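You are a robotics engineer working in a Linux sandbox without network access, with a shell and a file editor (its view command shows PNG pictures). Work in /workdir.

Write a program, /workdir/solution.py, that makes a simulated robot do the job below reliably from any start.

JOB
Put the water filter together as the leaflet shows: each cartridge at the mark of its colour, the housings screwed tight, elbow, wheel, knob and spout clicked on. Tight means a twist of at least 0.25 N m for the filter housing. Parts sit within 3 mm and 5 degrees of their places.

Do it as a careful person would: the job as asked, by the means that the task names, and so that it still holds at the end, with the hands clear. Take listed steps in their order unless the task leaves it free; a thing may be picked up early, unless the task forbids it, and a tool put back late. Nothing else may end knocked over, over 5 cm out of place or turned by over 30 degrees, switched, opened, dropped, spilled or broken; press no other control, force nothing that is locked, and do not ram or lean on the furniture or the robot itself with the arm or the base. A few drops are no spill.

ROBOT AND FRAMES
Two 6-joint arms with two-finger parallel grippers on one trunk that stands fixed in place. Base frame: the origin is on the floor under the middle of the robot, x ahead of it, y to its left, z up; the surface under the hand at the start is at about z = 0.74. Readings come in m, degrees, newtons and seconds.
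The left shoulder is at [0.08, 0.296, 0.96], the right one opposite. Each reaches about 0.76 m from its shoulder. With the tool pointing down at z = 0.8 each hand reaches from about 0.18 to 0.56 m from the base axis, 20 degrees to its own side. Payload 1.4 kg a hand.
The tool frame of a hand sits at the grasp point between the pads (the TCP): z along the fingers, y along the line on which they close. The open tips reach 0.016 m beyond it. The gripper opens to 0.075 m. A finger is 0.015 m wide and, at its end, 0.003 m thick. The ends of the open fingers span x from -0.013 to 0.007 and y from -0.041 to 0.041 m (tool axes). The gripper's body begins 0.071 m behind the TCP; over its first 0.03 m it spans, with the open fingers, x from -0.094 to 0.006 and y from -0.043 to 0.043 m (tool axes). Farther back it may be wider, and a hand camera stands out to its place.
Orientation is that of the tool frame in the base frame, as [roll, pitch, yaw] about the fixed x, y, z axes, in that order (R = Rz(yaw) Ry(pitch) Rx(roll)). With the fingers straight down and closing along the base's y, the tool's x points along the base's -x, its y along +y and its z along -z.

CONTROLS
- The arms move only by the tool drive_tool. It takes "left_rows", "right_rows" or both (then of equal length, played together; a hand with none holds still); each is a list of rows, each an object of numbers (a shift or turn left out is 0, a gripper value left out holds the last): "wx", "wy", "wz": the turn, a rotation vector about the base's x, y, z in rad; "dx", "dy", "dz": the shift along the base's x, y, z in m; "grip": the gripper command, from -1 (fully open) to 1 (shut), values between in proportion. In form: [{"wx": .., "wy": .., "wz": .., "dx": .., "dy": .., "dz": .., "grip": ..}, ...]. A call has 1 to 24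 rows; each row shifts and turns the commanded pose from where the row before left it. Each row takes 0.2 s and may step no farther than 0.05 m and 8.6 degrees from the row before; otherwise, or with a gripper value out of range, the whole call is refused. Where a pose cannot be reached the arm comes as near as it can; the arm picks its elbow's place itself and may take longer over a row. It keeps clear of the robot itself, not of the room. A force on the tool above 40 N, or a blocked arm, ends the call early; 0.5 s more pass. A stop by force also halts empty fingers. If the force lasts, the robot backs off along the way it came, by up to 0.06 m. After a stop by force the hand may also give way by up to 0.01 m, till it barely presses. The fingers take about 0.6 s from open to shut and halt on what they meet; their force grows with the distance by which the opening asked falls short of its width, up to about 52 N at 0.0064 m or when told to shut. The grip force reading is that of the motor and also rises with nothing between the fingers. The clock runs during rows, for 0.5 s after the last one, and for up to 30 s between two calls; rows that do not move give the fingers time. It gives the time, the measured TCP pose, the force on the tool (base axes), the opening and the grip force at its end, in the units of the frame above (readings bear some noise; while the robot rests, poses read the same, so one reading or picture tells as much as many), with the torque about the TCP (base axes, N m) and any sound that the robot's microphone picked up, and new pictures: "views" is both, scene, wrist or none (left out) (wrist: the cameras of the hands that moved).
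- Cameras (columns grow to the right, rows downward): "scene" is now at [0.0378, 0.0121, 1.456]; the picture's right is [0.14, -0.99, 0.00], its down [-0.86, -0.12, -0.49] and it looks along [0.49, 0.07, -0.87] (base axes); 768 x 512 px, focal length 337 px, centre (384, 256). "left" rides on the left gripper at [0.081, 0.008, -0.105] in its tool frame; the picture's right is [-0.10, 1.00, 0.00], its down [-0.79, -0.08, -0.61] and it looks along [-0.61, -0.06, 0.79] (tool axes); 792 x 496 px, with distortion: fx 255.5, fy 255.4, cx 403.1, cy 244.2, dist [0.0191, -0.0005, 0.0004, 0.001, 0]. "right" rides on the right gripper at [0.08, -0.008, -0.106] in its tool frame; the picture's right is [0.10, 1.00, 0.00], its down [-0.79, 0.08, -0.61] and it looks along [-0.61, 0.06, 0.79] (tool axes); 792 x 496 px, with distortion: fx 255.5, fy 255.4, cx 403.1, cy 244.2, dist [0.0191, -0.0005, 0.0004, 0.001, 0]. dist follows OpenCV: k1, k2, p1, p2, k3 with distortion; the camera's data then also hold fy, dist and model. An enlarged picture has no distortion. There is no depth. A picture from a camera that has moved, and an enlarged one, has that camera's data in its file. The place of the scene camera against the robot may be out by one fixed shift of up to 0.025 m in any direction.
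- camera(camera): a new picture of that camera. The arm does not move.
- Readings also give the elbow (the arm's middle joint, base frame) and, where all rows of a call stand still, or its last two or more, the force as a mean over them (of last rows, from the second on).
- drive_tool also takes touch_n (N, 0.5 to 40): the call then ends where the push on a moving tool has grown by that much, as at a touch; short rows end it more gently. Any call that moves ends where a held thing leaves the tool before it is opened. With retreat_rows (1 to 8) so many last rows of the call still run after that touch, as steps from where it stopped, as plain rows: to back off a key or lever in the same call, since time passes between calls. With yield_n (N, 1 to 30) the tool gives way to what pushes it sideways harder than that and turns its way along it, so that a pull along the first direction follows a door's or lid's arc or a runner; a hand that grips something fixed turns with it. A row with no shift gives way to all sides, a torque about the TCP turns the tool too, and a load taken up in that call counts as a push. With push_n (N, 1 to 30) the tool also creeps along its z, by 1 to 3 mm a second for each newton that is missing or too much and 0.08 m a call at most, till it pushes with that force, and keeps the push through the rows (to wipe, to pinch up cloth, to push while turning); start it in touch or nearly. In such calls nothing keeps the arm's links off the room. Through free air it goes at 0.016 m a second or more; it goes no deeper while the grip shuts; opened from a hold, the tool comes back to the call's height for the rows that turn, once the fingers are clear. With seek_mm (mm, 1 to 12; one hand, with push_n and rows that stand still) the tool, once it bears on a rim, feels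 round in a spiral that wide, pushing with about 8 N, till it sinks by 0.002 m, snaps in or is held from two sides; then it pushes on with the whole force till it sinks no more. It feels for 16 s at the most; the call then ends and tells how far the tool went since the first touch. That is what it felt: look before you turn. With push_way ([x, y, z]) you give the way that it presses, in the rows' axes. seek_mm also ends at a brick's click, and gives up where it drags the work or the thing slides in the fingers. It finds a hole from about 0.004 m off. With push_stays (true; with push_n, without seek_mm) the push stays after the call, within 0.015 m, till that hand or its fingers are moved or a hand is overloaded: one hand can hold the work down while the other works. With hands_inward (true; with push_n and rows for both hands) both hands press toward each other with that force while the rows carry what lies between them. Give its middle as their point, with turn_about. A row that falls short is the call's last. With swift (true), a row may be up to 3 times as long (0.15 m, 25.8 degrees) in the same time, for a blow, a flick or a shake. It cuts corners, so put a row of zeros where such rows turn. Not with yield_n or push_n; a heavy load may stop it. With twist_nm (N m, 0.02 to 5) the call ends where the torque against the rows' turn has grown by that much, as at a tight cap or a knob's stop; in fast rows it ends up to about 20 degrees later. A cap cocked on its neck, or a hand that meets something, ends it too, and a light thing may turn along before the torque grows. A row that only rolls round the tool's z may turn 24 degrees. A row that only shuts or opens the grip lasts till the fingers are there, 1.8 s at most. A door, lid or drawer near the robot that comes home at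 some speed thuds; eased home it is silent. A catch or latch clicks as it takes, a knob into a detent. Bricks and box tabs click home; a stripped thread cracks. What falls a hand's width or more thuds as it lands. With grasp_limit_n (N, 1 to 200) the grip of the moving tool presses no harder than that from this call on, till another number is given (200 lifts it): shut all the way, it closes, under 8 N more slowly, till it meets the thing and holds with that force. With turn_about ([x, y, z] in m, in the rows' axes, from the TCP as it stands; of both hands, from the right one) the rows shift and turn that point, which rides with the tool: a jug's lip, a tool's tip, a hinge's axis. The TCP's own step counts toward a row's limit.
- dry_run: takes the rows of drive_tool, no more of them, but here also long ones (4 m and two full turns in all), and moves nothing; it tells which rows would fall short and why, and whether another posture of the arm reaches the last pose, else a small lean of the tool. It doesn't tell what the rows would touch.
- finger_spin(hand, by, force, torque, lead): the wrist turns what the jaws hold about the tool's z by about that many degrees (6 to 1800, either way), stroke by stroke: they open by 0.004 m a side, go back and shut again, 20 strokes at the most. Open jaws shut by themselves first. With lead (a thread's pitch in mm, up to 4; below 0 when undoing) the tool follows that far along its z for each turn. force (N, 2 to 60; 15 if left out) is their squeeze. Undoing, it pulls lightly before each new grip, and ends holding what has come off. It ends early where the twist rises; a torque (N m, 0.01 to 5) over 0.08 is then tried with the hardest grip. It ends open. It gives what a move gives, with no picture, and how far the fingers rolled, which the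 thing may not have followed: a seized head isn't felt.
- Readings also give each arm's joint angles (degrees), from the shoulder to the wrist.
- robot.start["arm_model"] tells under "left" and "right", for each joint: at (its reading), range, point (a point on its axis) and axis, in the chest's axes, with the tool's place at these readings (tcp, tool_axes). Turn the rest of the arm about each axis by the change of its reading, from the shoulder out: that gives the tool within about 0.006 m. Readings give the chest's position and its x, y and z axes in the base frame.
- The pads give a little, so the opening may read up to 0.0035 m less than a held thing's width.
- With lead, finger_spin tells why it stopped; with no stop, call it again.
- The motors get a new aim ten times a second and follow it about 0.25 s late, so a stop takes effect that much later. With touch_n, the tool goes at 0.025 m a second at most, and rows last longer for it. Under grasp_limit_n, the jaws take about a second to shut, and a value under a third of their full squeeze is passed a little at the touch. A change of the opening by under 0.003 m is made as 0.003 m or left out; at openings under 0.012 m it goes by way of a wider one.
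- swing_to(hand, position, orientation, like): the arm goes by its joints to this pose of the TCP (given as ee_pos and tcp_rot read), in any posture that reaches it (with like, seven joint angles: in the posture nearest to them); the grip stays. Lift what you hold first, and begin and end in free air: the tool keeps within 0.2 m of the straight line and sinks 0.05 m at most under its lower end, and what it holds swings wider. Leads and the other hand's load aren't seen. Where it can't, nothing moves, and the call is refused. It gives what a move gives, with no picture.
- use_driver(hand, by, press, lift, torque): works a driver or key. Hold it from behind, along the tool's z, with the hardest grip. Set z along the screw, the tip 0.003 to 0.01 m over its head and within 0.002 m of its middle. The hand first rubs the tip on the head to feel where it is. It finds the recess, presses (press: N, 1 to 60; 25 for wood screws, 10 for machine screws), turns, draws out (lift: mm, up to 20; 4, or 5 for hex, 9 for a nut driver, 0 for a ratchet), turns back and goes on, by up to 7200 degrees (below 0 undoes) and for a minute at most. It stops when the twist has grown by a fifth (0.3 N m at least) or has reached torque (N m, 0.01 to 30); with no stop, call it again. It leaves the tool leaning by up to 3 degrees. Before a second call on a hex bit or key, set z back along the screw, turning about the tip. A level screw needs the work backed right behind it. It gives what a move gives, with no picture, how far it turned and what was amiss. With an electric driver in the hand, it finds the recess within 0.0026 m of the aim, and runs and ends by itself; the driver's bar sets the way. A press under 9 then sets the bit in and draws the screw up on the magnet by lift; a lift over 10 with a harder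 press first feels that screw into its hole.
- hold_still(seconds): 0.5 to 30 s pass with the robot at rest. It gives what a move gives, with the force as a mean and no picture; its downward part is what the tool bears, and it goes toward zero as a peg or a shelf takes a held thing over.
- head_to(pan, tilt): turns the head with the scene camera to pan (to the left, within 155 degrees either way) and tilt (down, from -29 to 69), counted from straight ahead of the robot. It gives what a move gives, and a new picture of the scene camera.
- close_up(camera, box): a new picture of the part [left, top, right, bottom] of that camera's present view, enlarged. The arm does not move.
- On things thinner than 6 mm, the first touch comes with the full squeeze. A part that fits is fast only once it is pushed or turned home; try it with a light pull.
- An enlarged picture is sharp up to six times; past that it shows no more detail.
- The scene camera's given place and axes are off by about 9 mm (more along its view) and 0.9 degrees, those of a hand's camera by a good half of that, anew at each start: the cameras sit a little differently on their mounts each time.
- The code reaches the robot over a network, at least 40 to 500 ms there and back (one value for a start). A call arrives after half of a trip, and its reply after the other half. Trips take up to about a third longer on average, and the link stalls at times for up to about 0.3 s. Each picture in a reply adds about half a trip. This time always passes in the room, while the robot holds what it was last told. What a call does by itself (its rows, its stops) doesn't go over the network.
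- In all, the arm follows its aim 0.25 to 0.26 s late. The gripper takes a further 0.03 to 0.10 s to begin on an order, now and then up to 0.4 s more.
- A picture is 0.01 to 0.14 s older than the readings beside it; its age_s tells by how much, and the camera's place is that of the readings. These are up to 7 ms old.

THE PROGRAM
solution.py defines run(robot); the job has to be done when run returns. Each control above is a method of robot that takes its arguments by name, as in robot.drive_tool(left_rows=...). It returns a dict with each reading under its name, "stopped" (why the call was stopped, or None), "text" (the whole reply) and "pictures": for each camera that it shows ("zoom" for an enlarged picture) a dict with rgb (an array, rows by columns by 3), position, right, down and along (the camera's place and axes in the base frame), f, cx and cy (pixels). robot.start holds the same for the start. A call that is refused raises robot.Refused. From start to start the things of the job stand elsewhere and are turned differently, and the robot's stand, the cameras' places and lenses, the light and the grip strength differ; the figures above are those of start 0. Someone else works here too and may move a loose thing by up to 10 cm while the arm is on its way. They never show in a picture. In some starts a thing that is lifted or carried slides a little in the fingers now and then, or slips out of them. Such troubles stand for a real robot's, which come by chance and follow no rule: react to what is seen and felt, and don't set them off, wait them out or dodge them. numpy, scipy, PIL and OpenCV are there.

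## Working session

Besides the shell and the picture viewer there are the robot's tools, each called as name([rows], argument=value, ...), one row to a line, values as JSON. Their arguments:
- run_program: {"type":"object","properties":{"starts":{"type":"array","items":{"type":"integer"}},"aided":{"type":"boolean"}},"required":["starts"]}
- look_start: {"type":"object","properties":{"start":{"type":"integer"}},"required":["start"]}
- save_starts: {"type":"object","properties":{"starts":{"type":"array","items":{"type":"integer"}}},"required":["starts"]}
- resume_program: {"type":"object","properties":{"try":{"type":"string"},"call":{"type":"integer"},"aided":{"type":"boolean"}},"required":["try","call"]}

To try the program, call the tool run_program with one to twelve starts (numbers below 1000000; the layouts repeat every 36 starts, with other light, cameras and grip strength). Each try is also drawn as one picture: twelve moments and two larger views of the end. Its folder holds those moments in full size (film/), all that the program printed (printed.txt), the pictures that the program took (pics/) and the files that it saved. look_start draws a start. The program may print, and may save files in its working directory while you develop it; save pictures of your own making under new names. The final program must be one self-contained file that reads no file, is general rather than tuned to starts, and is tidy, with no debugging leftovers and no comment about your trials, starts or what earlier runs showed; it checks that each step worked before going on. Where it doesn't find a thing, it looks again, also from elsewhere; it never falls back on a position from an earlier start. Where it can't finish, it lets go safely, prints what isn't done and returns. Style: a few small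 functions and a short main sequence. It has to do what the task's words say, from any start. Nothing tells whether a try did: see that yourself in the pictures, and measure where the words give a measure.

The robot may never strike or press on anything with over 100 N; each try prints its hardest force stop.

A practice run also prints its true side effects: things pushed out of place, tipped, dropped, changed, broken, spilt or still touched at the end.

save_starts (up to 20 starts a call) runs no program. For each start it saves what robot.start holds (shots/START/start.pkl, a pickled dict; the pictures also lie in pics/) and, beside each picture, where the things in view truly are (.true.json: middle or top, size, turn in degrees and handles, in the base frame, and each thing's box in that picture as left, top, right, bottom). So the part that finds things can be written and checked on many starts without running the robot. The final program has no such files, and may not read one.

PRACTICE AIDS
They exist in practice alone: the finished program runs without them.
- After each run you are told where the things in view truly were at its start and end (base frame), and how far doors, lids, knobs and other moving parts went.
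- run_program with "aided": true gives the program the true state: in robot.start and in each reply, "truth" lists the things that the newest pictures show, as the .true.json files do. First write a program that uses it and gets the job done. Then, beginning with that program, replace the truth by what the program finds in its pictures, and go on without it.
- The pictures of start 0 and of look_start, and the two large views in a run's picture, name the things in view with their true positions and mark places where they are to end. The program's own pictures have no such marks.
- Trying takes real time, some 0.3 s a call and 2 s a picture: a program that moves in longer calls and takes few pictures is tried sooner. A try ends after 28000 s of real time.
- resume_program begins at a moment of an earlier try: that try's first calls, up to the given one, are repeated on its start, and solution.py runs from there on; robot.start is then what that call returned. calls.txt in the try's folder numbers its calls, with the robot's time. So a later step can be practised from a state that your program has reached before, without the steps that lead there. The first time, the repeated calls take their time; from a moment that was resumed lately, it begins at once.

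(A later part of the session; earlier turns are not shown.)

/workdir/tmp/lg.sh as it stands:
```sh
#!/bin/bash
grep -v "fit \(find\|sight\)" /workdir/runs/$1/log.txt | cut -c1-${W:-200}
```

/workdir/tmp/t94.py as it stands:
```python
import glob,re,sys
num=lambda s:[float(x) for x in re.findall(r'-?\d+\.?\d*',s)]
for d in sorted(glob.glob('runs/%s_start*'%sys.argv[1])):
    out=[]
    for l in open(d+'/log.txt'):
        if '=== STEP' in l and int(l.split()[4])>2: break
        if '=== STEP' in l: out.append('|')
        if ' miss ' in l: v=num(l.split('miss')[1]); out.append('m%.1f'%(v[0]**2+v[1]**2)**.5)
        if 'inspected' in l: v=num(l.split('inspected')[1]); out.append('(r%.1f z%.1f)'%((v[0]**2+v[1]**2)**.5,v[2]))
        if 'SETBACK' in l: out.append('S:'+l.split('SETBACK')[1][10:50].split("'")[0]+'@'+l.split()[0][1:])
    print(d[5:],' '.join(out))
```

run_program(starts=[356,357,358,359,338,341,342,343,329,332,345,344])

```text
start 356: the program ran to its end; ended at 2597 s after 1375 calls; force stops 0; side effects: none; picture: runs/036_start356/film.png
truly, at the start (base frame, m): filter base middle [0.62, 0.054, 0.769], turned 84.0 degrees; sealing ring middle [0.469, 0.072, 0.756], turned -84.0 degrees; sediment cartridge middle [0.626, 0.365, 0.785], turned -110.0 degrees; sealing ring middle [0.478, -0.017, 0.756], turned -84.0 degrees; carbon cartridge middle [0.657, 0.471, 0.785], turned 108.0 degrees; sealing ring middle [0.487, -0.107, 0.756], turned -84.0 degrees; mineral cartridge middle [0.527, 0.335, 0.785], turned 100.0 degrees; filter housing middle [0.627, -0.212, 0.8], turned -77.0 degrees; filter housing middle [0.407, -0.329, 0.768], turned 169.0 degrees; filter housing middle [0.525, -0.353, 0.768], turned 34.0 degrees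; inlet elbow middle [0.491, 0.206, 0.749], turned 128.0 degrees; month wheel middle [0.481, 0.278, 0.746], turned -151.0 degrees; flow knob middle [0.336, -0.155, 0.751], turned -115.0 degrees; swan neck spout middle [0.73, -0.299, 0.829], turned 9.0 degrees; seal rest middle [0.478, -0.017, 0.747], turned -84.0 degrees
truly, at the end (base frame, m): filter base middle [0.621, 0.054, 0.769], turned 84.0 degrees; sealing ring middle [0.628, 0.124, 0.777], turned -106.0 degrees; sediment cartridge middle [0.611, -0.046, 0.82], turned -140.0 degrees; sealing ring middle [0.62, 0.039, 0.777], turned -112.0 degrees; carbon cartridge middle [0.619, 0.038, 0.82], turned 66.0 degrees; sealing ring middle [0.611, -0.046, 0.777], turned -76.0 degrees; mineral cartridge middle [0.628, 0.123, 0.82], turned 76.0 degrees; filter housing middle [0.628, 0.124, 0.839], turned -33.0 degrees; filter housing middle [0.611, -0.046, 0.839], turned -83.0 degrees; filter housing middle [0.619, 0.039, 0.839], turned -175.0 degrees; inlet elbow middle [0.575, -0.12, 0.792], turned 84.0 degrees; month wheel middle [0.632, -0.118, 0.782], turned -163.0 degrees; flow knob middle [0.665, 0.21, 0.786], turned -64.0 degrees; swan neck spout middle [0.644, 0.213, 0.86], turned 85.0 degrees
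The water filter is put together. setbacks 0

start 357: the program ran to its end; ended at 1919 s after 1282 calls; force stops 0; side effects: none; picture: runs/036_start357/film.png
truly, at the start (base frame, m): filter base middle [0.611, 0.028, 0.769], turned 87.0 degrees; sealing ring middle [0.478, 0.185, 0.756], turned -107.0 degrees; sediment cartridge middle [0.636, 0.266, 0.785], turned -95.0 degrees; sealing ring middle [0.452, 0.099, 0.756], turned -107.0 degrees; carbon cartridge middle [0.627, 0.409, 0.785], turned -48.0 degrees; sealing ring middle [0.426, 0.013, 0.756], turned -107.0 degrees; mineral cartridge middle [0.494, 0.464, 0.785], turned 47.0 degrees; filter housing middle [0.521, -0.257, 0.768], turned 107.0 degrees; filter housing middle [0.387, -0.28, 0.768], turned 26.0 degrees; filter housing middle [0.503, -0.441, 0.768], turned -155.0 degrees; inlet elbow middle [0.533, 0.336, 0.749], turned 35.0 degrees; month wheel middle [0.386, 0.312, 0.746], turned 145.0 degrees; flow knob middle [0.47, -0.099, 0.751], turned 9.0 degrees; swan neck spout middle [0.72, -0.301, 0.829], turned 32.0 degrees
truly, at the end (base frame, m): filter base middle [0.611, 0.028, 0.769], turned 87.0 degrees; sealing ring middle [0.615, 0.099, 0.777], turned -113.0 degrees; sediment cartridge middle [0.606, -0.071, 0.82], turned -119.0 degrees; sealing ring middle [0.612, 0.013, 0.777], turned -123.0 degrees; carbon cartridge middle [0.611, 0.013, 0.82], turned -88.0 degrees; sealing ring middle [0.606, -0.071, 0.777], turned -142.0 degrees; mineral cartridge middle [0.615, 0.099, 0.82], turned 10.0 degrees; filter housing middle [0.611, 0.013, 0.839], turned -141.0 degrees; filter housing middle [0.615, 0.098, 0.839], turned -151.0 degrees; filter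 housing middle [0.606, -0.072, 0.839], turned 127.0 degrees; inlet elbow middle [0.574, -0.147, 0.792], turned 86.0 degrees; month wheel middle [0.63, -0.143, 0.782], turned 125.0 degrees; flow knob middle [0.648, 0.187, 0.786], turned 39.0 degrees; swan neck spout middle [0.628, 0.188, 0.86], turned 88.0 degrees
The water filter is put together. setbacks 0

start 358: the program ran to its end; ended at 1858 s after 1257 calls; force stops 0; side effects: none; picture: runs/036_start358/film.png
truly, at the start (base frame, m): filter base middle [0.494, 0.079, 0.769], turned -87.0 degrees; sealing ring middle [0.285, 0.205, 0.756], turned -80.0 degrees; sediment cartridge middle [0.557, 0.333, 0.785], turned -157.0 degrees; sealing ring middle [0.302, 0.117, 0.756], turned -80.0 degrees; carbon cartridge middle [0.647, 0.38, 0.785], turned 109.0 degrees; sealing ring middle [0.318, 0.028, 0.756], turned -80.0 degrees; mineral cartridge middle [0.415, 0.419, 0.785], turned 154.0 degrees; filter housing middle [0.341, -0.168, 0.768], turned -23.0 degrees; filter housing middle [0.244, -0.296, 0.768], turned 151.0 degrees; filter housing middle [0.391, -0.393, 0.768], turned 85.0 degrees; inlet elbow middle [0.384, 0.345, 0.749], turned 120.0 degrees; month wheel middle [0.233, 0.344, 0.746], turned -35.0 degrees; flow knob middle [0.22, -0.197, 0.751], turned -116.0 degrees; swan neck spout middle [0.528, -0.229, 0.829], turned -10.0 degrees; seal rest middle [0.302, 0.117, 0.747], turned -80.0 degrees; spout block middle [0.535, -0.188, 0.757], turned -100.0 degrees
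truly, at the end (base frame, m): filter base middle [0.494, 0.079, 0.769], turned -87.0 degrees; sealing ring middle [0.49, 0.178, 0.777], turned -144.0 degrees; sediment cartridge middle [0.489, 0.179, 0.82], turned -173.0 degrees; sealing ring middle [0.494, 0.093, 0.777], turned 74.0 degrees; carbon cartridge middle [0.493, 0.094, 0.82], turned 81.0 degrees; sealing ring middle [0.497, 0.009, 0.777], turned -43.0 degrees; mineral cartridge middle [0.497, 0.009, 0.82], turned 100.0 degrees; filter housing middle [0.489, 0.179, 0.839], turned -19.0 degrees; filter housing middle [0.497, 0.009, 0.839], turned 85.0 degrees; filter housing middle [0.493, 0.094, 0.839], turned -23.0 degrees; inlet elbow middle [0.513, 0.257, 0.792], turned -87.0 degrees; month wheel middle [0.458, 0.247, 0.782], turned -50.0 degrees; flow knob middle [0.474, -0.082, 0.786], turned -39.0 degrees; swan neck spout middle [0.494, -0.082, 0.86], turned -87.0 degrees
The water filter is put together. setbacks 2

start 359: the program ran to its end; ended at 2357 s after 1396 calls; force stops 0; side effects: none; picture: runs/036_start359/film.png
truly, at the start (base frame, m): filter base middle [0.554, -0.049, 0.769], turned -89.0 degrees; sealing ring middle [0.365, 0.049, 0.756], turned -72.0 degrees; sediment cartridge middle [0.661, 0.184, 0.785], turned -179.0 degrees; sealing ring middle [0.394, -0.037, 0.756], turned -72.0 degrees; carbon cartridge middle [0.686, 0.285, 0.785], turned -91.0 degrees; sealing ring middle [0.422, -0.122, 0.756], turned -72.0 degrees; mineral cartridge middle [0.383, 0.278, 0.785], turned 8.0 degrees; filter housing middle [0.406, -0.31, 0.768], turned -82.0 degrees; filter housing middle [0.34, -0.453, 0.768], turned -37.0 degrees; filter housing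 middle [0.535, -0.493, 0.768], turned 9.0 degrees; inlet elbow middle [0.506, 0.209, 0.749], turned -59.0 degrees; month wheel middle [0.328, 0.184, 0.746], turned -67.0 degrees; flow knob middle [0.328, -0.228, 0.751], turned -99.0 degrees; swan neck spout middle [0.599, -0.352, 0.829], turned -4.0 degrees; seal rest middle [0.394, -0.037, 0.747], turned -72.0 degrees; spout block middle [0.602, -0.31, 0.757], turned -94.0 degrees
truly, at the end (base frame, m): filter base middle [0.554, -0.049, 0.769], turned -89.0 degrees; sealing ring middle [0.551, 0.05, 0.777], turned -48.0 degrees; sediment cartridge middle [0.552, 0.051, 0.82], turned 165.0 degrees; sealing ring middle [0.553, -0.034, 0.777], turned -63.0 degrees; carbon cartridge middle [0.554, -0.034, 0.82], turned -123.0 degrees; sealing ring middle [0.555, -0.12, 0.777], turned -69.0 degrees; mineral cartridge middle [0.556, -0.119, 0.82], turned -41.0 degrees; filter housing middle [0.552, 0.05, 0.839], turned -162.0 degrees; filter housing middle [0.554, -0.034, 0.839], turned 178.0 degrees; filter housing middle [0.556, -0.119, 0.839], turned -140.0 degrees; inlet elbow middle [0.578, 0.128, 0.792], turned -89.0 degrees; month wheel middle [0.522, 0.12, 0.782], turned 48.0 degrees; flow knob middle [0.53, -0.21, 0.786], turned -123.0 degrees; swan neck spout middle [0.55, -0.209, 0.86], turned -89.0 degrees
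The water filter is put together. setbacks 2

start 338: the program ran to its end; ended at 1988 s after 1206 calls; force stops 0; side effects: none; picture: runs/036_start338/film.png
truly, at the start (base frame, m): filter base middle [0.549, 0.043, 0.769], turned -96.0 degrees; sealing ring middle [0.372, 0.075, 0.756], turned -103.0 degrees; sediment cartridge middle [0.787, 0.171, 0.785], turned 37.0 degrees; sealing ring middle [0.352, -0.013, 0.756], turned -103.0 degrees; carbon cartridge middle [0.648, 0.344, 0.785], turned 33.0 degrees; sealing ring middle [0.332, -0.101, 0.756], turned -103.0 degrees; mineral cartridge middle [0.363, 0.373, 0.785], turned 62.0 degrees; filter housing middle [0.49, -0.253, 0.768], turned 140.0 degrees; filter housing middle [0.358, -0.393, 0.768], turned -61.0 degrees; filter housing middle [0.652, -0.456, 0.768], turned 79.0 degrees; inlet elbow middle [0.578, 0.337, 0.749], turned -17.0 degrees; month wheel middle [0.328, 0.196, 0.746], turned -31.0 degrees; flow knob middle [0.333, -0.199, 0.751], turned 71.0 degrees; swan neck spout middle [0.607, -0.326, 0.829], turned -1.0 degrees; seal rest middle [0.352, -0.013, 0.747], turned -103.0 degrees; spout block middle [0.607, -0.284, 0.757], turned -91.0 degrees
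truly, at the end (base frame, m): filter base middle [0.549, 0.043, 0.769], turned -96.0 degrees; sealing ring middle [0.559, 0.142, 0.777], turned -101.0 degrees; sediment cartridge middle [0.56, 0.142, 0.82], turned 53.0 degrees; sealing ring middle [0.55, 0.058, 0.777], turned -104.0 degrees; carbon cartridge middle [0.551, 0.058, 0.82], turned 3.0 degrees; sealing ring middle [0.542, -0.026, 0.777], turned -144.0 degrees; mineral cartridge middle [0.541, -0.027, 0.82], turned -12.0 degrees; filter housing middle [0.56, 0.142, 0.839], turned -75.0 degrees; filter housing middle [0.551, 0.058, 0.839], turned -160.0 degrees; filter housing middle [0.541, -0.027, 0.839], turned -124.0 degrees; inlet elbow middle [0.596, 0.216, 0.792], turned -96.0 degrees; month wheel middle [0.539, 0.215, 0.782], turned 49.0 degrees; flow knob middle [0.504, -0.113, 0.786], turned 40.0 degrees; swan neck spout middle [0.524, -0.115, 0.86], turned -97.0 degrees
The water filter is put together. setbacks 0

start 341: the program ran to its end; ended at 2049 s after 1441 calls; force stops 0; side effects: none; picture: runs/036_start341/film.png
truly, at the start (base frame, m): filter base middle [0.63, -0.011, 0.769], turned -81.0 degrees; sealing ring middle [0.444, 0.073, 0.756], turned -100.0 degrees; sediment cartridge middle [0.634, 0.27, 0.785], turned -59.0 degrees; sealing ring middle [0.428, -0.016, 0.756], turned -100.0 degrees; carbon cartridge middle [0.713, 0.322, 0.785], turned -177.0 degrees; sealing ring middle [0.412, -0.105, 0.756], turned -100.0 degrees; mineral cartridge middle [0.416, 0.316, 0.785], turned 138.0 degrees; filter housing middle [0.466, -0.293, 0.768], turned 100.0 degrees; filter housing middle [0.398, -0.443, 0.768], turned -67.0 degrees; filter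 housing middle [0.67, -0.472, 0.768], turned 48.0 degrees; inlet elbow middle [0.544, 0.326, 0.749], turned 108.0 degrees; month wheel middle [0.433, 0.195, 0.746], turned -147.0 degrees; flow knob middle [0.362, -0.3, 0.751], turned -29.0 degrees; swan neck spout middle [0.676, -0.339, 0.829], turned 26.0 degrees; seal rest middle [0.428, -0.016, 0.747], turned -100.0 degrees; spout block middle [0.658, -0.301, 0.757], turned -64.0 degrees
truly, at the end (base frame, m): filter base middle [0.63, -0.011, 0.769], turned -81.0 degrees; sealing ring middle [0.614, 0.087, 0.777], turned -106.0 degrees; sediment cartridge middle [0.614, 0.087, 0.82], turned -74.0 degrees; sealing ring middle [0.629, 0.003, 0.777], turned -111.0 degrees; carbon cartridge middle [0.628, 0.004, 0.82], turned -173.0 degrees; sealing ring middle [0.642, -0.08, 0.777], turned -72.0 degrees; mineral cartridge middle [0.641, -0.081, 0.82], turned 100.0 degrees; filter housing middle [0.614, 0.087, 0.839], turned -155.0 degrees; filter housing middle [0.627, 0.003, 0.839], turned -164.0 degrees; filter housing middle [0.641, -0.08, 0.839], turned -142.0 degrees; inlet elbow middle [0.629, 0.168, 0.792], turned -81.0 degrees; month wheel middle [0.575, 0.152, 0.782], turned -163.0 degrees; flow knob middle [0.628, -0.174, 0.786], turned -56.0 degrees; swan neck spout middle [0.714, -0.196, 0.86], turned 41.0 degrees
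Stopped: the right arm cannot reach there.
Not mounted: spout setbacks 7

start 342: the program ran to its end; ended at 1887 s after 1306 calls; force stops 0; side effects: none; picture: runs/036_start342/film.png
truly, at the start (base frame, m): filter base middle [0.575, 0.109, 0.769], turned -100.0 degrees; sealing ring middle [0.383, 0.15, 0.756], turned -92.0 degrees; sediment cartridge middle [0.709, 0.358, 0.785], turned 179.0 degrees; sealing ring middle [0.38, 0.06, 0.756], turned -92.0 degrees; carbon cartridge middle [0.757, 0.475, 0.785], turned -130.0 degrees; sealing ring middle [0.376, -0.03, 0.756], turned -92.0 degrees; mineral cartridge middle [0.553, 0.44, 0.785], turned 138.0 degrees; filter housing middle [0.549, -0.174, 0.768], turned -122.0 degrees; filter housing middle [0.349, -0.307, 0.768], turned -83.0 degrees; filter housing middle [0.53, -0.282, 0.768], turned 177.0 degrees; inlet elbow middle [0.375, 0.319, 0.749], turned -28.0 degrees; month wheel middle [0.535, 0.379, 0.746], turned -68.0 degrees; flow knob middle [0.417, -0.167, 0.751], turned 84.0 degrees; swan neck spout middle [0.645, -0.232, 0.829], turned 0.0 degrees; seal rest middle [0.38, 0.06, 0.747], turned -92.0 degrees
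truly, at the end (base frame, m): filter base middle [0.575, 0.109, 0.769], turned -100.0 degrees; sealing ring middle [0.593, 0.207, 0.777], turned -95.0 degrees; sediment cartridge middle [0.593, 0.207, 0.82], turned 169.0 degrees; sealing ring middle [0.577, 0.124, 0.777], turned -106.0 degrees; carbon cartridge middle [0.577, 0.124, 0.82], turned -163.0 degrees; sealing ring middle [0.562, 0.039, 0.777], turned -109.0 degrees; mineral cartridge middle [0.562, 0.04, 0.82], turned 94.0 degrees; filter housing middle [0.593, 0.207, 0.839], turned -68.0 degrees; filter housing middle [0.577, 0.124, 0.839], turned -149.0 degrees; filter housing middle [0.562, 0.04, 0.839], turned 151.0 degrees; inlet elbow middle [0.635, 0.278, 0.792], turned -101.0 degrees; month wheel middle [0.578, 0.281, 0.782], turned -130.0 degrees; flow knob middle [0.518, -0.043, 0.786], turned 91.0 degrees; swan neck spout middle [0.538, -0.047, 0.86], turned -101.0 degrees
The water filter is put together. setbacks 0

start 343: the program ran to its end; ended at 1980 s after 1253 calls; force stops 0; side effects: none; picture: runs/036_start343/film.png
truly, at the start (base frame, m): filter base middle [0.512, -0.062, 0.769], turned -86.0 degrees; sealing ring middle [0.278, 0.03, 0.756], turned -87.0 degrees; sediment cartridge middle [0.681, 0.18, 0.785], turned 159.0 degrees; sealing ring middle [0.282, -0.059, 0.756], turned -87.0 degrees; carbon cartridge middle [0.63, 0.364, 0.785], turned 53.0 degrees; sealing ring middle [0.286, -0.149, 0.756], turned -87.0 degrees; mineral cartridge middle [0.459, 0.329, 0.785], turned 67.0 degrees; filter housing middle [0.411, -0.355, 0.768], turned -175.0 degrees; filter housing middle [0.31, -0.493, 0.768], turned -10.0 degrees; filter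 housing middle [0.442, -0.5, 0.768], turned 97.0 degrees; inlet elbow middle [0.409, 0.262, 0.749], turned -97.0 degrees; month wheel middle [0.28, 0.126, 0.746], turned 119.0 degrees; flow knob middle [0.351, -0.24, 0.751], turned -42.0 degrees; swan neck spout middle [0.545, -0.382, 0.829], turned -11.0 degrees; seal rest middle [0.282, -0.059, 0.747], turned -87.0 degrees; spout block middle [0.552, -0.341, 0.757], turned -101.0 degrees
truly, at the end (base frame, m): filter base middle [0.511, -0.062, 0.769], turned -86.0 degrees; sealing ring middle [0.506, 0.037, 0.777], turned -149.0 degrees; sediment cartridge middle [0.505, 0.038, 0.82], turned 136.0 degrees; sealing ring middle [0.509, -0.047, 0.777], turned -29.0 degrees; carbon cartridge middle [0.51, -0.046, 0.82], turned 10.0 degrees; sealing ring middle [0.516, -0.131, 0.777], turned 99.0 degrees; mineral cartridge middle [0.515, -0.131, 0.82], turned 20.0 degrees; filter housing middle [0.505, 0.038, 0.839], turned 152.0 degrees; filter housing middle [0.51, -0.047, 0.839], turned 15.0 degrees; filter housing middle [0.516, -0.132, 0.839], turned -170.0 degrees; inlet elbow middle [0.528, 0.117, 0.792], turned -87.0 degrees; month wheel middle [0.473, 0.106, 0.782], turned -135.0 degrees; flow knob middle [0.493, -0.223, 0.786], turned -56.0 degrees; swan neck spout middle [0.513, -0.221, 0.86], turned -88.0 degrees
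The water filter is put together. setbacks 3

start 329: the program ran to its end; ended at 2287 s after 1273 calls; force stops 0; side effects: none; picture: runs/036_start329/film.png
truly, at the start (base frame, m): filter base middle [0.591, -0.001, 0.769], turned -75.0 degrees; sealing ring middle [0.407, 0.125, 0.756], turned -92.0 degrees; sediment cartridge middle [0.698, 0.33, 0.785], turned -166.0 degrees; sealing ring middle [0.404, 0.035, 0.756], turned -92.0 degrees; carbon cartridge middle [0.688, 0.444, 0.785], turned -141.0 degrees; sealing ring middle [0.4, -0.055, 0.756], turned -92.0 degrees; mineral cartridge middle [0.478, 0.399, 0.785], turned -86.0 degrees; filter housing middle [0.543, -0.295, 0.8], turned -87.0 degrees; filter housing middle [0.38, -0.418, 0.768], turned -161.0 degrees; filter housing middle [0.51, -0.431, 0.768], turned -70.0 degrees; inlet elbow middle [0.65, 0.269, 0.749], turned -35.0 degrees; month wheel middle [0.436, 0.317, 0.746], turned 10.0 degrees; flow knob middle [0.397, -0.254, 0.751], turned -50.0 degrees; swan neck spout middle [0.646, -0.32, 0.829], turned -36.0 degrees
truly, at the end (base frame, m): filter base middle [0.592, -0.001, 0.769], turned -75.0 degrees; sealing ring middle [0.565, 0.095, 0.777], turned -109.0 degrees; sediment cartridge middle [0.566, 0.096, 0.82], turned 167.0 degrees; sealing ring middle [0.587, 0.013, 0.777], turned -115.0 degrees; carbon cartridge middle [0.587, 0.013, 0.82], turned 178.0 degrees; sealing ring middle [0.609, -0.068, 0.777], turned -70.0 degrees; mineral cartridge middle [0.609, -0.069, 0.82], turned -132.0 degrees; filter housing middle [0.566, 0.096, 0.839], turned -64.0 degrees; filter housing middle [0.609, -0.069, 0.839], turned -93.0 degrees; filter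 housing middle [0.588, 0.013, 0.839], turned -175.0 degrees; inlet elbow middle [0.574, 0.177, 0.792], turned -75.0 degrees; month wheel middle [0.521, 0.156, 0.782], turned -20.0 degrees; flow knob middle [0.605, -0.163, 0.786], turned -40.0 degrees; swan neck spout middle [0.624, -0.157, 0.86], turned -77.0 degrees
The water filter is put together. setbacks 2

start 332: the program ran to its end; ended at 2015 s after 1079 calls; force stops 0; side effects: none; picture: runs/036_start332/film.png
truly, at the start (base frame, m): filter base middle [0.454, 0.112, 0.769], turned -91.0 degrees; sealing ring middle [0.288, 0.146, 0.756], turned -87.0 degrees; sediment cartridge middle [0.528, 0.389, 0.785], turned 20.0 degrees; sealing ring middle [0.293, 0.056, 0.756], turned -87.0 degrees; carbon cartridge middle [0.51, 0.452, 0.785], turned -101.0 degrees; sealing ring middle [0.299, -0.034, 0.756], turned -87.0 degrees; mineral cartridge middle [0.337, 0.492, 0.785], turned -54.0 degrees; filter housing middle [0.33, -0.175, 0.768], turned -80.0 degrees; filter housing middle [0.343, -0.363, 0.768], turned -125.0 degrees; filter housing middle [0.503, -0.213, 0.768], turned 103.0 degrees; inlet elbow middle [0.4, 0.496, 0.749], turned -6.0 degrees; month wheel middle [0.304, 0.308, 0.746], turned -1.0 degrees; flow knob middle [0.26, -0.175, 0.751], turned 91.0 degrees; swan neck spout middle [0.626, -0.181, 0.829], turned -33.0 degrees; seal rest middle [0.293, 0.056, 0.747], turned -87.0 degrees; spout block middle [0.649, -0.146, 0.757], turned -123.0 degrees
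truly, at the end (base frame, m): filter base middle [0.454, 0.112, 0.769], turned -91.0 degrees; sealing ring middle [0.456, 0.212, 0.777], turned -26.0 degrees; sediment cartridge middle [0.455, 0.212, 0.82], turned 2.0 degrees; sealing ring middle [0.455, 0.126, 0.777], turned -90.0 degrees; carbon cartridge middle [0.454, 0.126, 0.82], turned -138.0 degrees; sealing ring middle [0.453, 0.041, 0.777], turned -150.0 degrees; mineral cartridge middle [0.453, 0.041, 0.82], turned -134.0 degrees; filter housing middle [0.456, 0.212, 0.839], turned -170.0 degrees; filter housing middle [0.453, 0.042, 0.839], turned -145.0 degrees; filter housing middle [0.454, 0.127, 0.839], turned -165.0 degrees; inlet elbow middle [0.485, 0.288, 0.792], turned -91.0 degrees; month wheel middle [0.429, 0.282, 0.782], turned 58.0 degrees; flow knob middle [0.423, -0.048, 0.786], turned 18.0 degrees; swan neck spout middle [0.444, -0.048, 0.86], turned -91.0 degrees
The water filter is put together. setbacks 0

start 345: the program ran to its end; ended at 1458 s after 1036 calls; force stops 0; side effects: none; picture: runs/036_start345/film.png
truly, at the start (base frame, m): filter base middle [0.545, 0.16, 0.769], turned -94.0 degrees; sealing ring middle [0.335, 0.26, 0.756], turned -65.0 degrees; sediment cartridge middle [0.587, 0.437, 0.785], turned 86.0 degrees; sealing ring middle [0.374, 0.179, 0.756], turned -65.0 degrees; carbon cartridge middle [0.673, 0.531, 0.785], turned -65.0 degrees; sealing ring middle [0.412, 0.098, 0.756], turned -65.0 degrees; mineral cartridge middle [0.356, 0.509, 0.785], turned -88.0 degrees; filter housing middle [0.345, -0.084, 0.768], turned -69.0 degrees; filter housing middle [0.276, -0.226, 0.768], turned -140.0 degrees; filter housing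 middle [0.542, -0.329, 0.768], turned -63.0 degrees; inlet elbow middle [0.518, 0.496, 0.749], turned -59.0 degrees; month wheel middle [0.388, 0.366, 0.746], turned 3.0 degrees; flow knob middle [0.265, -0.103, 0.751], turned 89.0 degrees; swan neck spout middle [0.497, -0.156, 0.829], turned -17.0 degrees; seal rest middle [0.374, 0.179, 0.747], turned -65.0 degrees; spout block middle [0.509, -0.116, 0.757], turned -107.0 degrees
truly, at the end (base frame, m): filter base middle [0.545, 0.16, 0.769], turned -94.0 degrees; sealing ring middle [0.551, 0.259, 0.777], turned -103.0 degrees; sediment cartridge middle [0.551, 0.26, 0.82], turned 70.0 degrees; sealing ring middle [0.546, 0.175, 0.777], turned -142.0 degrees; carbon cartridge middle [0.546, 0.175, 0.82], turned -73.0 degrees; sealing ring middle [0.541, 0.089, 0.777], turned -153.0 degrees; mineral cartridge middle [0.541, 0.089, 0.82], turned -150.0 degrees; filter housing middle [0.551, 0.26, 0.839], turned 158.0 degrees; filter housing middle [0.546, 0.175, 0.839], turned -142.0 degrees; filter housing middle [0.541, 0.09, 0.839], turned 179.0 degrees; inlet elbow middle [0.584, 0.335, 0.793], turned -94.0 degrees; month wheel middle [0.388, 0.366, 0.746], turned 3.0 degrees; flow knob middle [0.265, -0.103, 0.751], turned 89.0 degrees; swan neck spout middle [0.497, -0.156, 0.829], turned -17.0 degrees
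Stopped: no hand gets at the elbow.
Not mounted: wheel, knob, spout, elbow setbacks 8

start 344: the program ran to its end; ended at 1632 s after 1157 calls; force stops 0; side effects: none; picture: runs/036_start344/film.png
truly, at the start (base frame, m): filter base middle [0.495, 0.092, 0.769], turned -90.0 degrees; sealing ring middle [0.383, 0.191, 0.756], turned -96.0 degrees; sediment cartridge middle [0.484, 0.347, 0.785], turned 90.0 degrees; sealing ring middle [0.373, 0.102, 0.756], turned -96.0 degrees; carbon cartridge middle [0.625, 0.349, 0.785], turned -102.0 degrees; sealing ring middle [0.363, 0.012, 0.756], turned -96.0 degrees; mineral cartridge middle [0.511, 0.442, 0.785], turned -101.0 degrees; filter housing middle [0.351, -0.137, 0.768], turned -10.0 degrees; filter housing middle [0.332, -0.37, 0.768], turned 172.0 degrees; filter housing middle [0.41, -0.239, 0.768], turned 163.0 degrees; inlet elbow middle [0.364, 0.361, 0.749], turned 68.0 degrees; month wheel middle [0.332, 0.273, 0.746], turned -19.0 degrees; flow knob middle [0.3, -0.217, 0.751], turned -151.0 degrees; swan neck spout middle [0.545, -0.244, 0.829], turned -4.0 degrees; seal rest middle [0.373, 0.102, 0.747], turned -96.0 degrees; spout block middle [0.548, -0.202, 0.757], turned -94.0 degrees
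truly, at the end (base frame, m): filter base middle [0.495, 0.092, 0.769], turned -90.0 degrees; sealing ring middle [0.495, 0.192, 0.777], turned -60.0 degrees; sediment cartridge middle [0.495, 0.191, 0.82], turned 71.0 degrees; sealing ring middle [0.495, 0.107, 0.777], turned -41.0 degrees; carbon cartridge middle [0.494, 0.107, 0.82], turned -93.0 degrees; sealing ring middle [0.495, 0.022, 0.777], turned -116.0 degrees; mineral cartridge middle [0.495, 0.022, 0.82], turned -150.0 degrees; filter housing middle [0.495, 0.192, 0.839], turned -168.0 degrees; filter housing middle [0.495, 0.022, 0.839], turned -152.0 degrees; filter housing middle [0.495, 0.107, 0.839], turned -159.0 degrees; inlet elbow middle [0.523, 0.269, 0.792], turned -90.0 degrees; month wheel middle [0.467, 0.262, 0.782], turned 43.0 degrees; flow knob middle [0.466, -0.068, 0.786], turned 168.0 degrees; swan neck spout middle [0.487, -0.067, 0.86], turned -91.0 degrees
The water filter is put together. setbacks 0
```

```bash
cd /workdir; W=190 tmp/lg.sh 036_start341 | grep -v "  fit" | sed -n '/STEP 12/,$p' | grep -v "   down\|coaxed\|relaxed" | head -70; echo ------; W=190 tmp/lg.sh 036_start345 | grep -v "  fit" | sed -n '/STEP 9/,$p' | grep -v "   down" | head -90
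```

```text
[1219 1594s] === STEP 12 spout
[1223 1594s] take spout right h-15 l57 [ 0.  0. 54.]
[1233 1609s] gripped spout 16.799999999999997 err [ 1.7  -0.11 -0.5 ]
[1236 1613s] bring True h-1 l60 [ 0.68 -0.16  0.77]
[1252 1642s] match_turn best -2.0 [(0.62, 16, -2.0, 1.35), (0.93, 28, -1.2, 1.04), (0.88, 16, -1.0, 1.24), (0.19, 58, -2.8, 1.02)] TRUE {}
[1253 1650s] trued TRUE {}
[1280 1688s] match_turn best 2.0 [(0.82, 139, 1.9, 0.81), (0.87, 122, 2.1, 1.02), (0.78, 138, 2.4, 0.47), (0.76, 126, 1.1, 0.41)] TRUE {}
[1280 1688s] sight_spout 121.88793872530742 TRUE {}
[1280 1688s] swivel 121.88793872530742 right h56 l75 [ 80.   0. 119.] -110.12261220027325
[1284 1710s] SETBACK Setback('the right arm cannot reach there') ['persist', 'mount', 'plug', 'take_again', 'swivel', 'approach', 'glide']
[1292 1719s] shifted spout block [-5.26 -0.88 -0.52]
[1293 1719s] shifted spout [ 0.31 -1.06 -0.18]
[1306 1743s] match_turn best 0.0 [(0.92, 98, 0.0, 1.48), (0.9, 168, 0.6, 0.99), (0.9, 51, 0.0, 1.5), (0.73, 126, -0.1, 0.39)] TRUE {}
[1306 1743s] sight_spout 121.24978066786113 TRUE {}
[1306 1743s] swivel 121.24978066786113 right h55 l75 [ 80.   0. 119.] -109.55536059365434
[1310 1764s] SETBACK Setback('the right arm cannot reach there') ['persist', 'mount', 'plug', 'take_again', 'swivel', 'approach', 'glide']
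[1319 1773s] shifted spout [ 0.59 -0.69  0.02]
[1331 1795s] match_turn best 0.0 [(0.74, 85, 0.3, 1.0), (0.84, 185, 0.1, 1.16), (0.86, 159, 0.6, 0.84), (0.77, 126, 0.1, 0.39)] TRUE {}
[1331 1795s] sight_spout 121.23714707085175 TRUE {}
[1331 1795s] swivel 121.23714707085175 right h55 l75 [ 80.   0. 119.] -109.544130729646
[1335 1818s] SETBACK Setback('the right arm cannot reach there') ['persist', 'mount', 'plug', 'take_again', 'swivel', 'approach', 'glide']
[1344 1826s] shifted spout [ 0.57 -0.81  0.06]
[1357 1851s] match_turn best 0.0 [(0.71, 129, 0.7, 0.72), (0.92, 166, 0.2, 1.29), (0.79, 109, 0.7, 0.53), (0.74, 126, -0.0, 0.38)] TRUE {}
[1357 1851s] sight_spout 121.6480625759237 TRUE {}
[1357 1851s] swivel 121.6480625759237 right h55 l75 [ 80.   0. 119.] -109.90938895637663
[1361 1874s] SETBACK Setback('the right arm cannot reach there') ['persist', 'mount', 'plug', 'take_again', 'swivel', 'approach', 'glide']
[1370 1882s] shifted spout [ 0.35 -1.14 -0.42]
[1382 1908s] match_turn best -2.0 [(0.8, 142, -1.5, 0.77), (0.52, 117, -1.5, 0.63), (0.83, 161, -1.2, 0.96), (0.75, 126, -0.4, 0.39)] TRUE {}
[1382 1908s] sight_spout 119.84702765474589 TRUE {}
[1382 1908s] swivel 119.84702765474589 right h54 l75 [ 80.   0. 119.] -108.30846902644079
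[1386 1930s] SETBACK Setback('the right arm cannot reach there') ['persist', 'mount', 'plug', 'take_again', 'swivel', 'approach', 'glide']
[1395 1938s] shifted spout [ 1.27 -0.38  0.37]
[1406 1962s] match_turn best 0.0 [(0.69, 111, 0.9, 0.96), (0.67, 134, 1.3, 0.4), (0.8, 178, 0.5, 1.28), (0.74, 126, 0.2, 0.38)] TRUE {}
[1406 1962s] sight_spout 121.55451822848224 TRUE {}
[1406 1962s] swivel 121.55451822848224 right h55 l75 [ 80.   0. 119.] -109.82623842531754
[1410 1985s] SETBACK Setback('the right arm cannot reach there') ['persist', 'mount', 'plug', 'take_again', 'swivel', 'approach', 'glide']
[1419 1994s] shifted spout [ 0.52 -0.99 -0.22]
[1431 2018s] match_turn best 0.0 [(0.73, 135, 0.8, 0.62), (0.83, 121, 0.7, 0.79), (0.82, 144, -0.0, 1.43), (0.75, 126, -0.0, 0.39)] TRUE {}
[1431 2018s] sight_spout 121.59215803498195 TRUE {}
[1431 2018s] swivel 121.59215803498195 right h55 l75 [ 80.   0. 119.] -109.85969603109508
[1435 2040s] SETBACK Setback('the right arm cannot reach there') ['persist', 'mount', 'plug', 'take_again', 'swivel', 'approach', 'glide']
[1441 2049s] cpu 254.956035646
------
[888 1325s] === STEP 9 elbow
[895 1325s] take elbow left h31 l49 [ 7.25  0.   25.  ]
[903 1351s] gripped elbow 32.599999999999994 err [-1.28 -0.09  0.55]
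[906 1355s] bring False h86 l-42 [0.29 0.38 0.74]
[925 1378s] take elbow left h90 l15 [ 7.25  0.   25.  ]
[935 1393s] gripped elbow 32.199999999999996 err [-0.21  0.5   0.36]
[938 1397s] bring True h-3 l15 [0.57 0.33 0.77]
[960 1420s] press 7.0 off [-0.49 -0.92 -0.29] tilt [-0.25  0.04 -0.03] F [-3.4 -0.2  5.9] M [-0.01  0.   -0.03] w 32.2
[961 1421s] press 8.5 off [-0.78 -1.09 -0.59] tilt [-0.35  0.03 -0.03] F [-2.1 -0.3  7.3] M [ 0.   -0.01 -0.05] w 32.2
[962 1422s] press 10.0 off [-1.93 -1.38 -1.08] tilt [-0.58  0.3   0.04] F [-5.2 -0.4  9.6] M [-0.03 -0.05  0.05] w 32.2
[963 1423s] press 11.5 off [-1.61 -1.2  -0.97] tilt [-0.29  0.43 -0.03] F [ 1.9  0.9 11.7] M [-0.08  0.06 -0.01] w 32.2
[964 1424s] press 13.0 off [-1.31 -1.09 -1.27] tilt [-0.49  0.41 -0.13] F [ 2.3 -0.5 12. ] M [-0.08  0.04  0.02] w 32.2
[965 1425s] press 14.5 off [-0.76 -1.47 -2.06] tilt [-0.5   0.51 -0.1 ] F [-4.3  0.  13.7] M [-0.1  -0.04 -0.05] w 32.2
[966 1426s]   !! drive_tool None {'heard': 'snap'}
[966 1426s] press 16.0 off [-1.22 -1.96 -3.16] tilt [-0.6   0.5  -0.11] F [-1.7 -0.2 14.9] M [-0.32  0.11  0.03] w 32.2
[968 1428s]   !! drive_tool None {'heard': 'pop'}
[968 1428s] relaxed off [-1.58 -0.14  1.4 ] tilt [-0.76  0.09 -0.01] F [ 0.8  0.3 -0.4] M [ 0.01 -0.01 -0.02] w 32.2
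[970 1432s] SETBACK Setback('the elbow does not sit fast') ['persist', 'mount', 'plug']
[982 1440s] SETBACK Setback('no hand gets at the elbow') ['persist', 'mount', 'plug', 'take_again', 'best_hold']
[992 1440s] SETBACK Setback('no hand gets at the elbow') ['persist', 'mount', 'plug', 'take_again', 'best_hold']
[1002 1440s] SETBACK Setback('no hand gets at the elbow') ['persist', 'mount', 'plug', 'take_again', 'best_hold']
[1012 1440s] SETBACK Setback('no hand gets at the elbow') ['persist', 'mount', 'plug', 'take_again', 'best_hold']
[1022 1440s] SETBACK Setback('no hand gets at the elbow') ['persist', 'mount', 'plug', 'take_again', 'best_hold']
[1032 1440s] SETBACK Setback('no hand gets at the elbow') ['persist', 'mount', 'plug', 'take_again', 'best_hold']
[1036 1440s] cpu 158.479490449
```

```bash
cd /workdir && for n in 358 359 343 329; do echo $n; grep -h "SETBACK" runs/036_start$n/log.txt | cut -c1-260; done; python tmp/t94.py 036
```

```text
358
[474 604s] SETBACK Setback('the right arm was stopped: stopped in row 4 (right hand): the held thing left the tool; the commanded pose is now the measured one') ['persist', 'mount', 'screw', 'stand', 'fetch', 'travel', 'follow', 'drive']
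[636 866s] SETBACK Setback('the housing is not where it was') ['persist', 'mount', 'screw', 'stand', 'fetch', 'pick', 'take', 'approach', 'look']
359
[737 1129s] SETBACK Setback('the right arm was stopped: stopped in row 4 (right hand): the held thing left the tool; the commanded pose is now the measured one') ['persist', 'mount', 'screw', 'stand', 'fetch', 'pick', 'glide', 'follow', 'drive']
[1338 2232s] SETBACK Setback('the spout does not sit fast') ['persist', 'mount', 'plug']
343
[436 561s] SETBACK Setback('the base is not where it was') ['persist', 'mount', 'screw', 'stand', 'fetch', 'look_at_base']
[493 616s] SETBACK Setback('the base is not where it was') ['persist', 'mount', 'screw', 'stand', 'fetch', 'look_at_base']
[667 930s] SETBACK Setback('the housing is not where it was') ['persist', 'mount', 'screw', 'stand', 'fetch', 'pick', 'take', 'approach', 'look']
329
[733 1265s] SETBACK Setback('the right arm cannot reach there') ['persist', 'mount', 'screw', 'stand', 'hover', 'line_up', 'glide']
[748 1278s] SETBACK Setback('the right arm cannot reach there') ['persist', 'mount', 'screw', 'stand', 'hover', 'line_up', 'glide']
036_start329 | (r0.6 z0.4) | (r0.8 z0.3) | (r1.2 z0.6)
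036_start332 | (r1.1 z0.0) | (r0.9 z-0.1) | (r0.2 z-0.1)
036_start338 | (r0.4 z0.2) | (r0.7 z0.3) | (r0.2 z0.2)
036_start341 | (r0.4 z7.5) (r0.6 z0.5) | (r0.7 z0.5) | (r0.4 z0.5)
036_start342 | (r0.7 z0.5) | (r0.2 z0.4) | (r0.4 z0.4)
036_start343 | (r0.6 z-0.3) | (r0.9 z1.4) | (r1.1 z0.1)
036_start344 | (r0.3 z0.3) | (r0.2 z0.0) | (r0.6 z-0.1)
036_start345 | (r1.4 z-0.0) | (r0.5 z-0.2) | (r0.9 z0.2)
036_start356 | (r0.4 z8.0) (r0.8 z0.3) | (r0.4 z0.5) | (r0.7 z0.5)
036_start357 | (r0.4 z0.4) | (r0.9 z0.4) | (r0.7 z0.4)
036_start358 | (r0.4 z-0.1) | (r0.4 z-0.3) | (r0.8 z-0.0)
036_start359 | (r0.4 z0.4) | (r1.1 z0.6) | (r0.6 z0.1)
```

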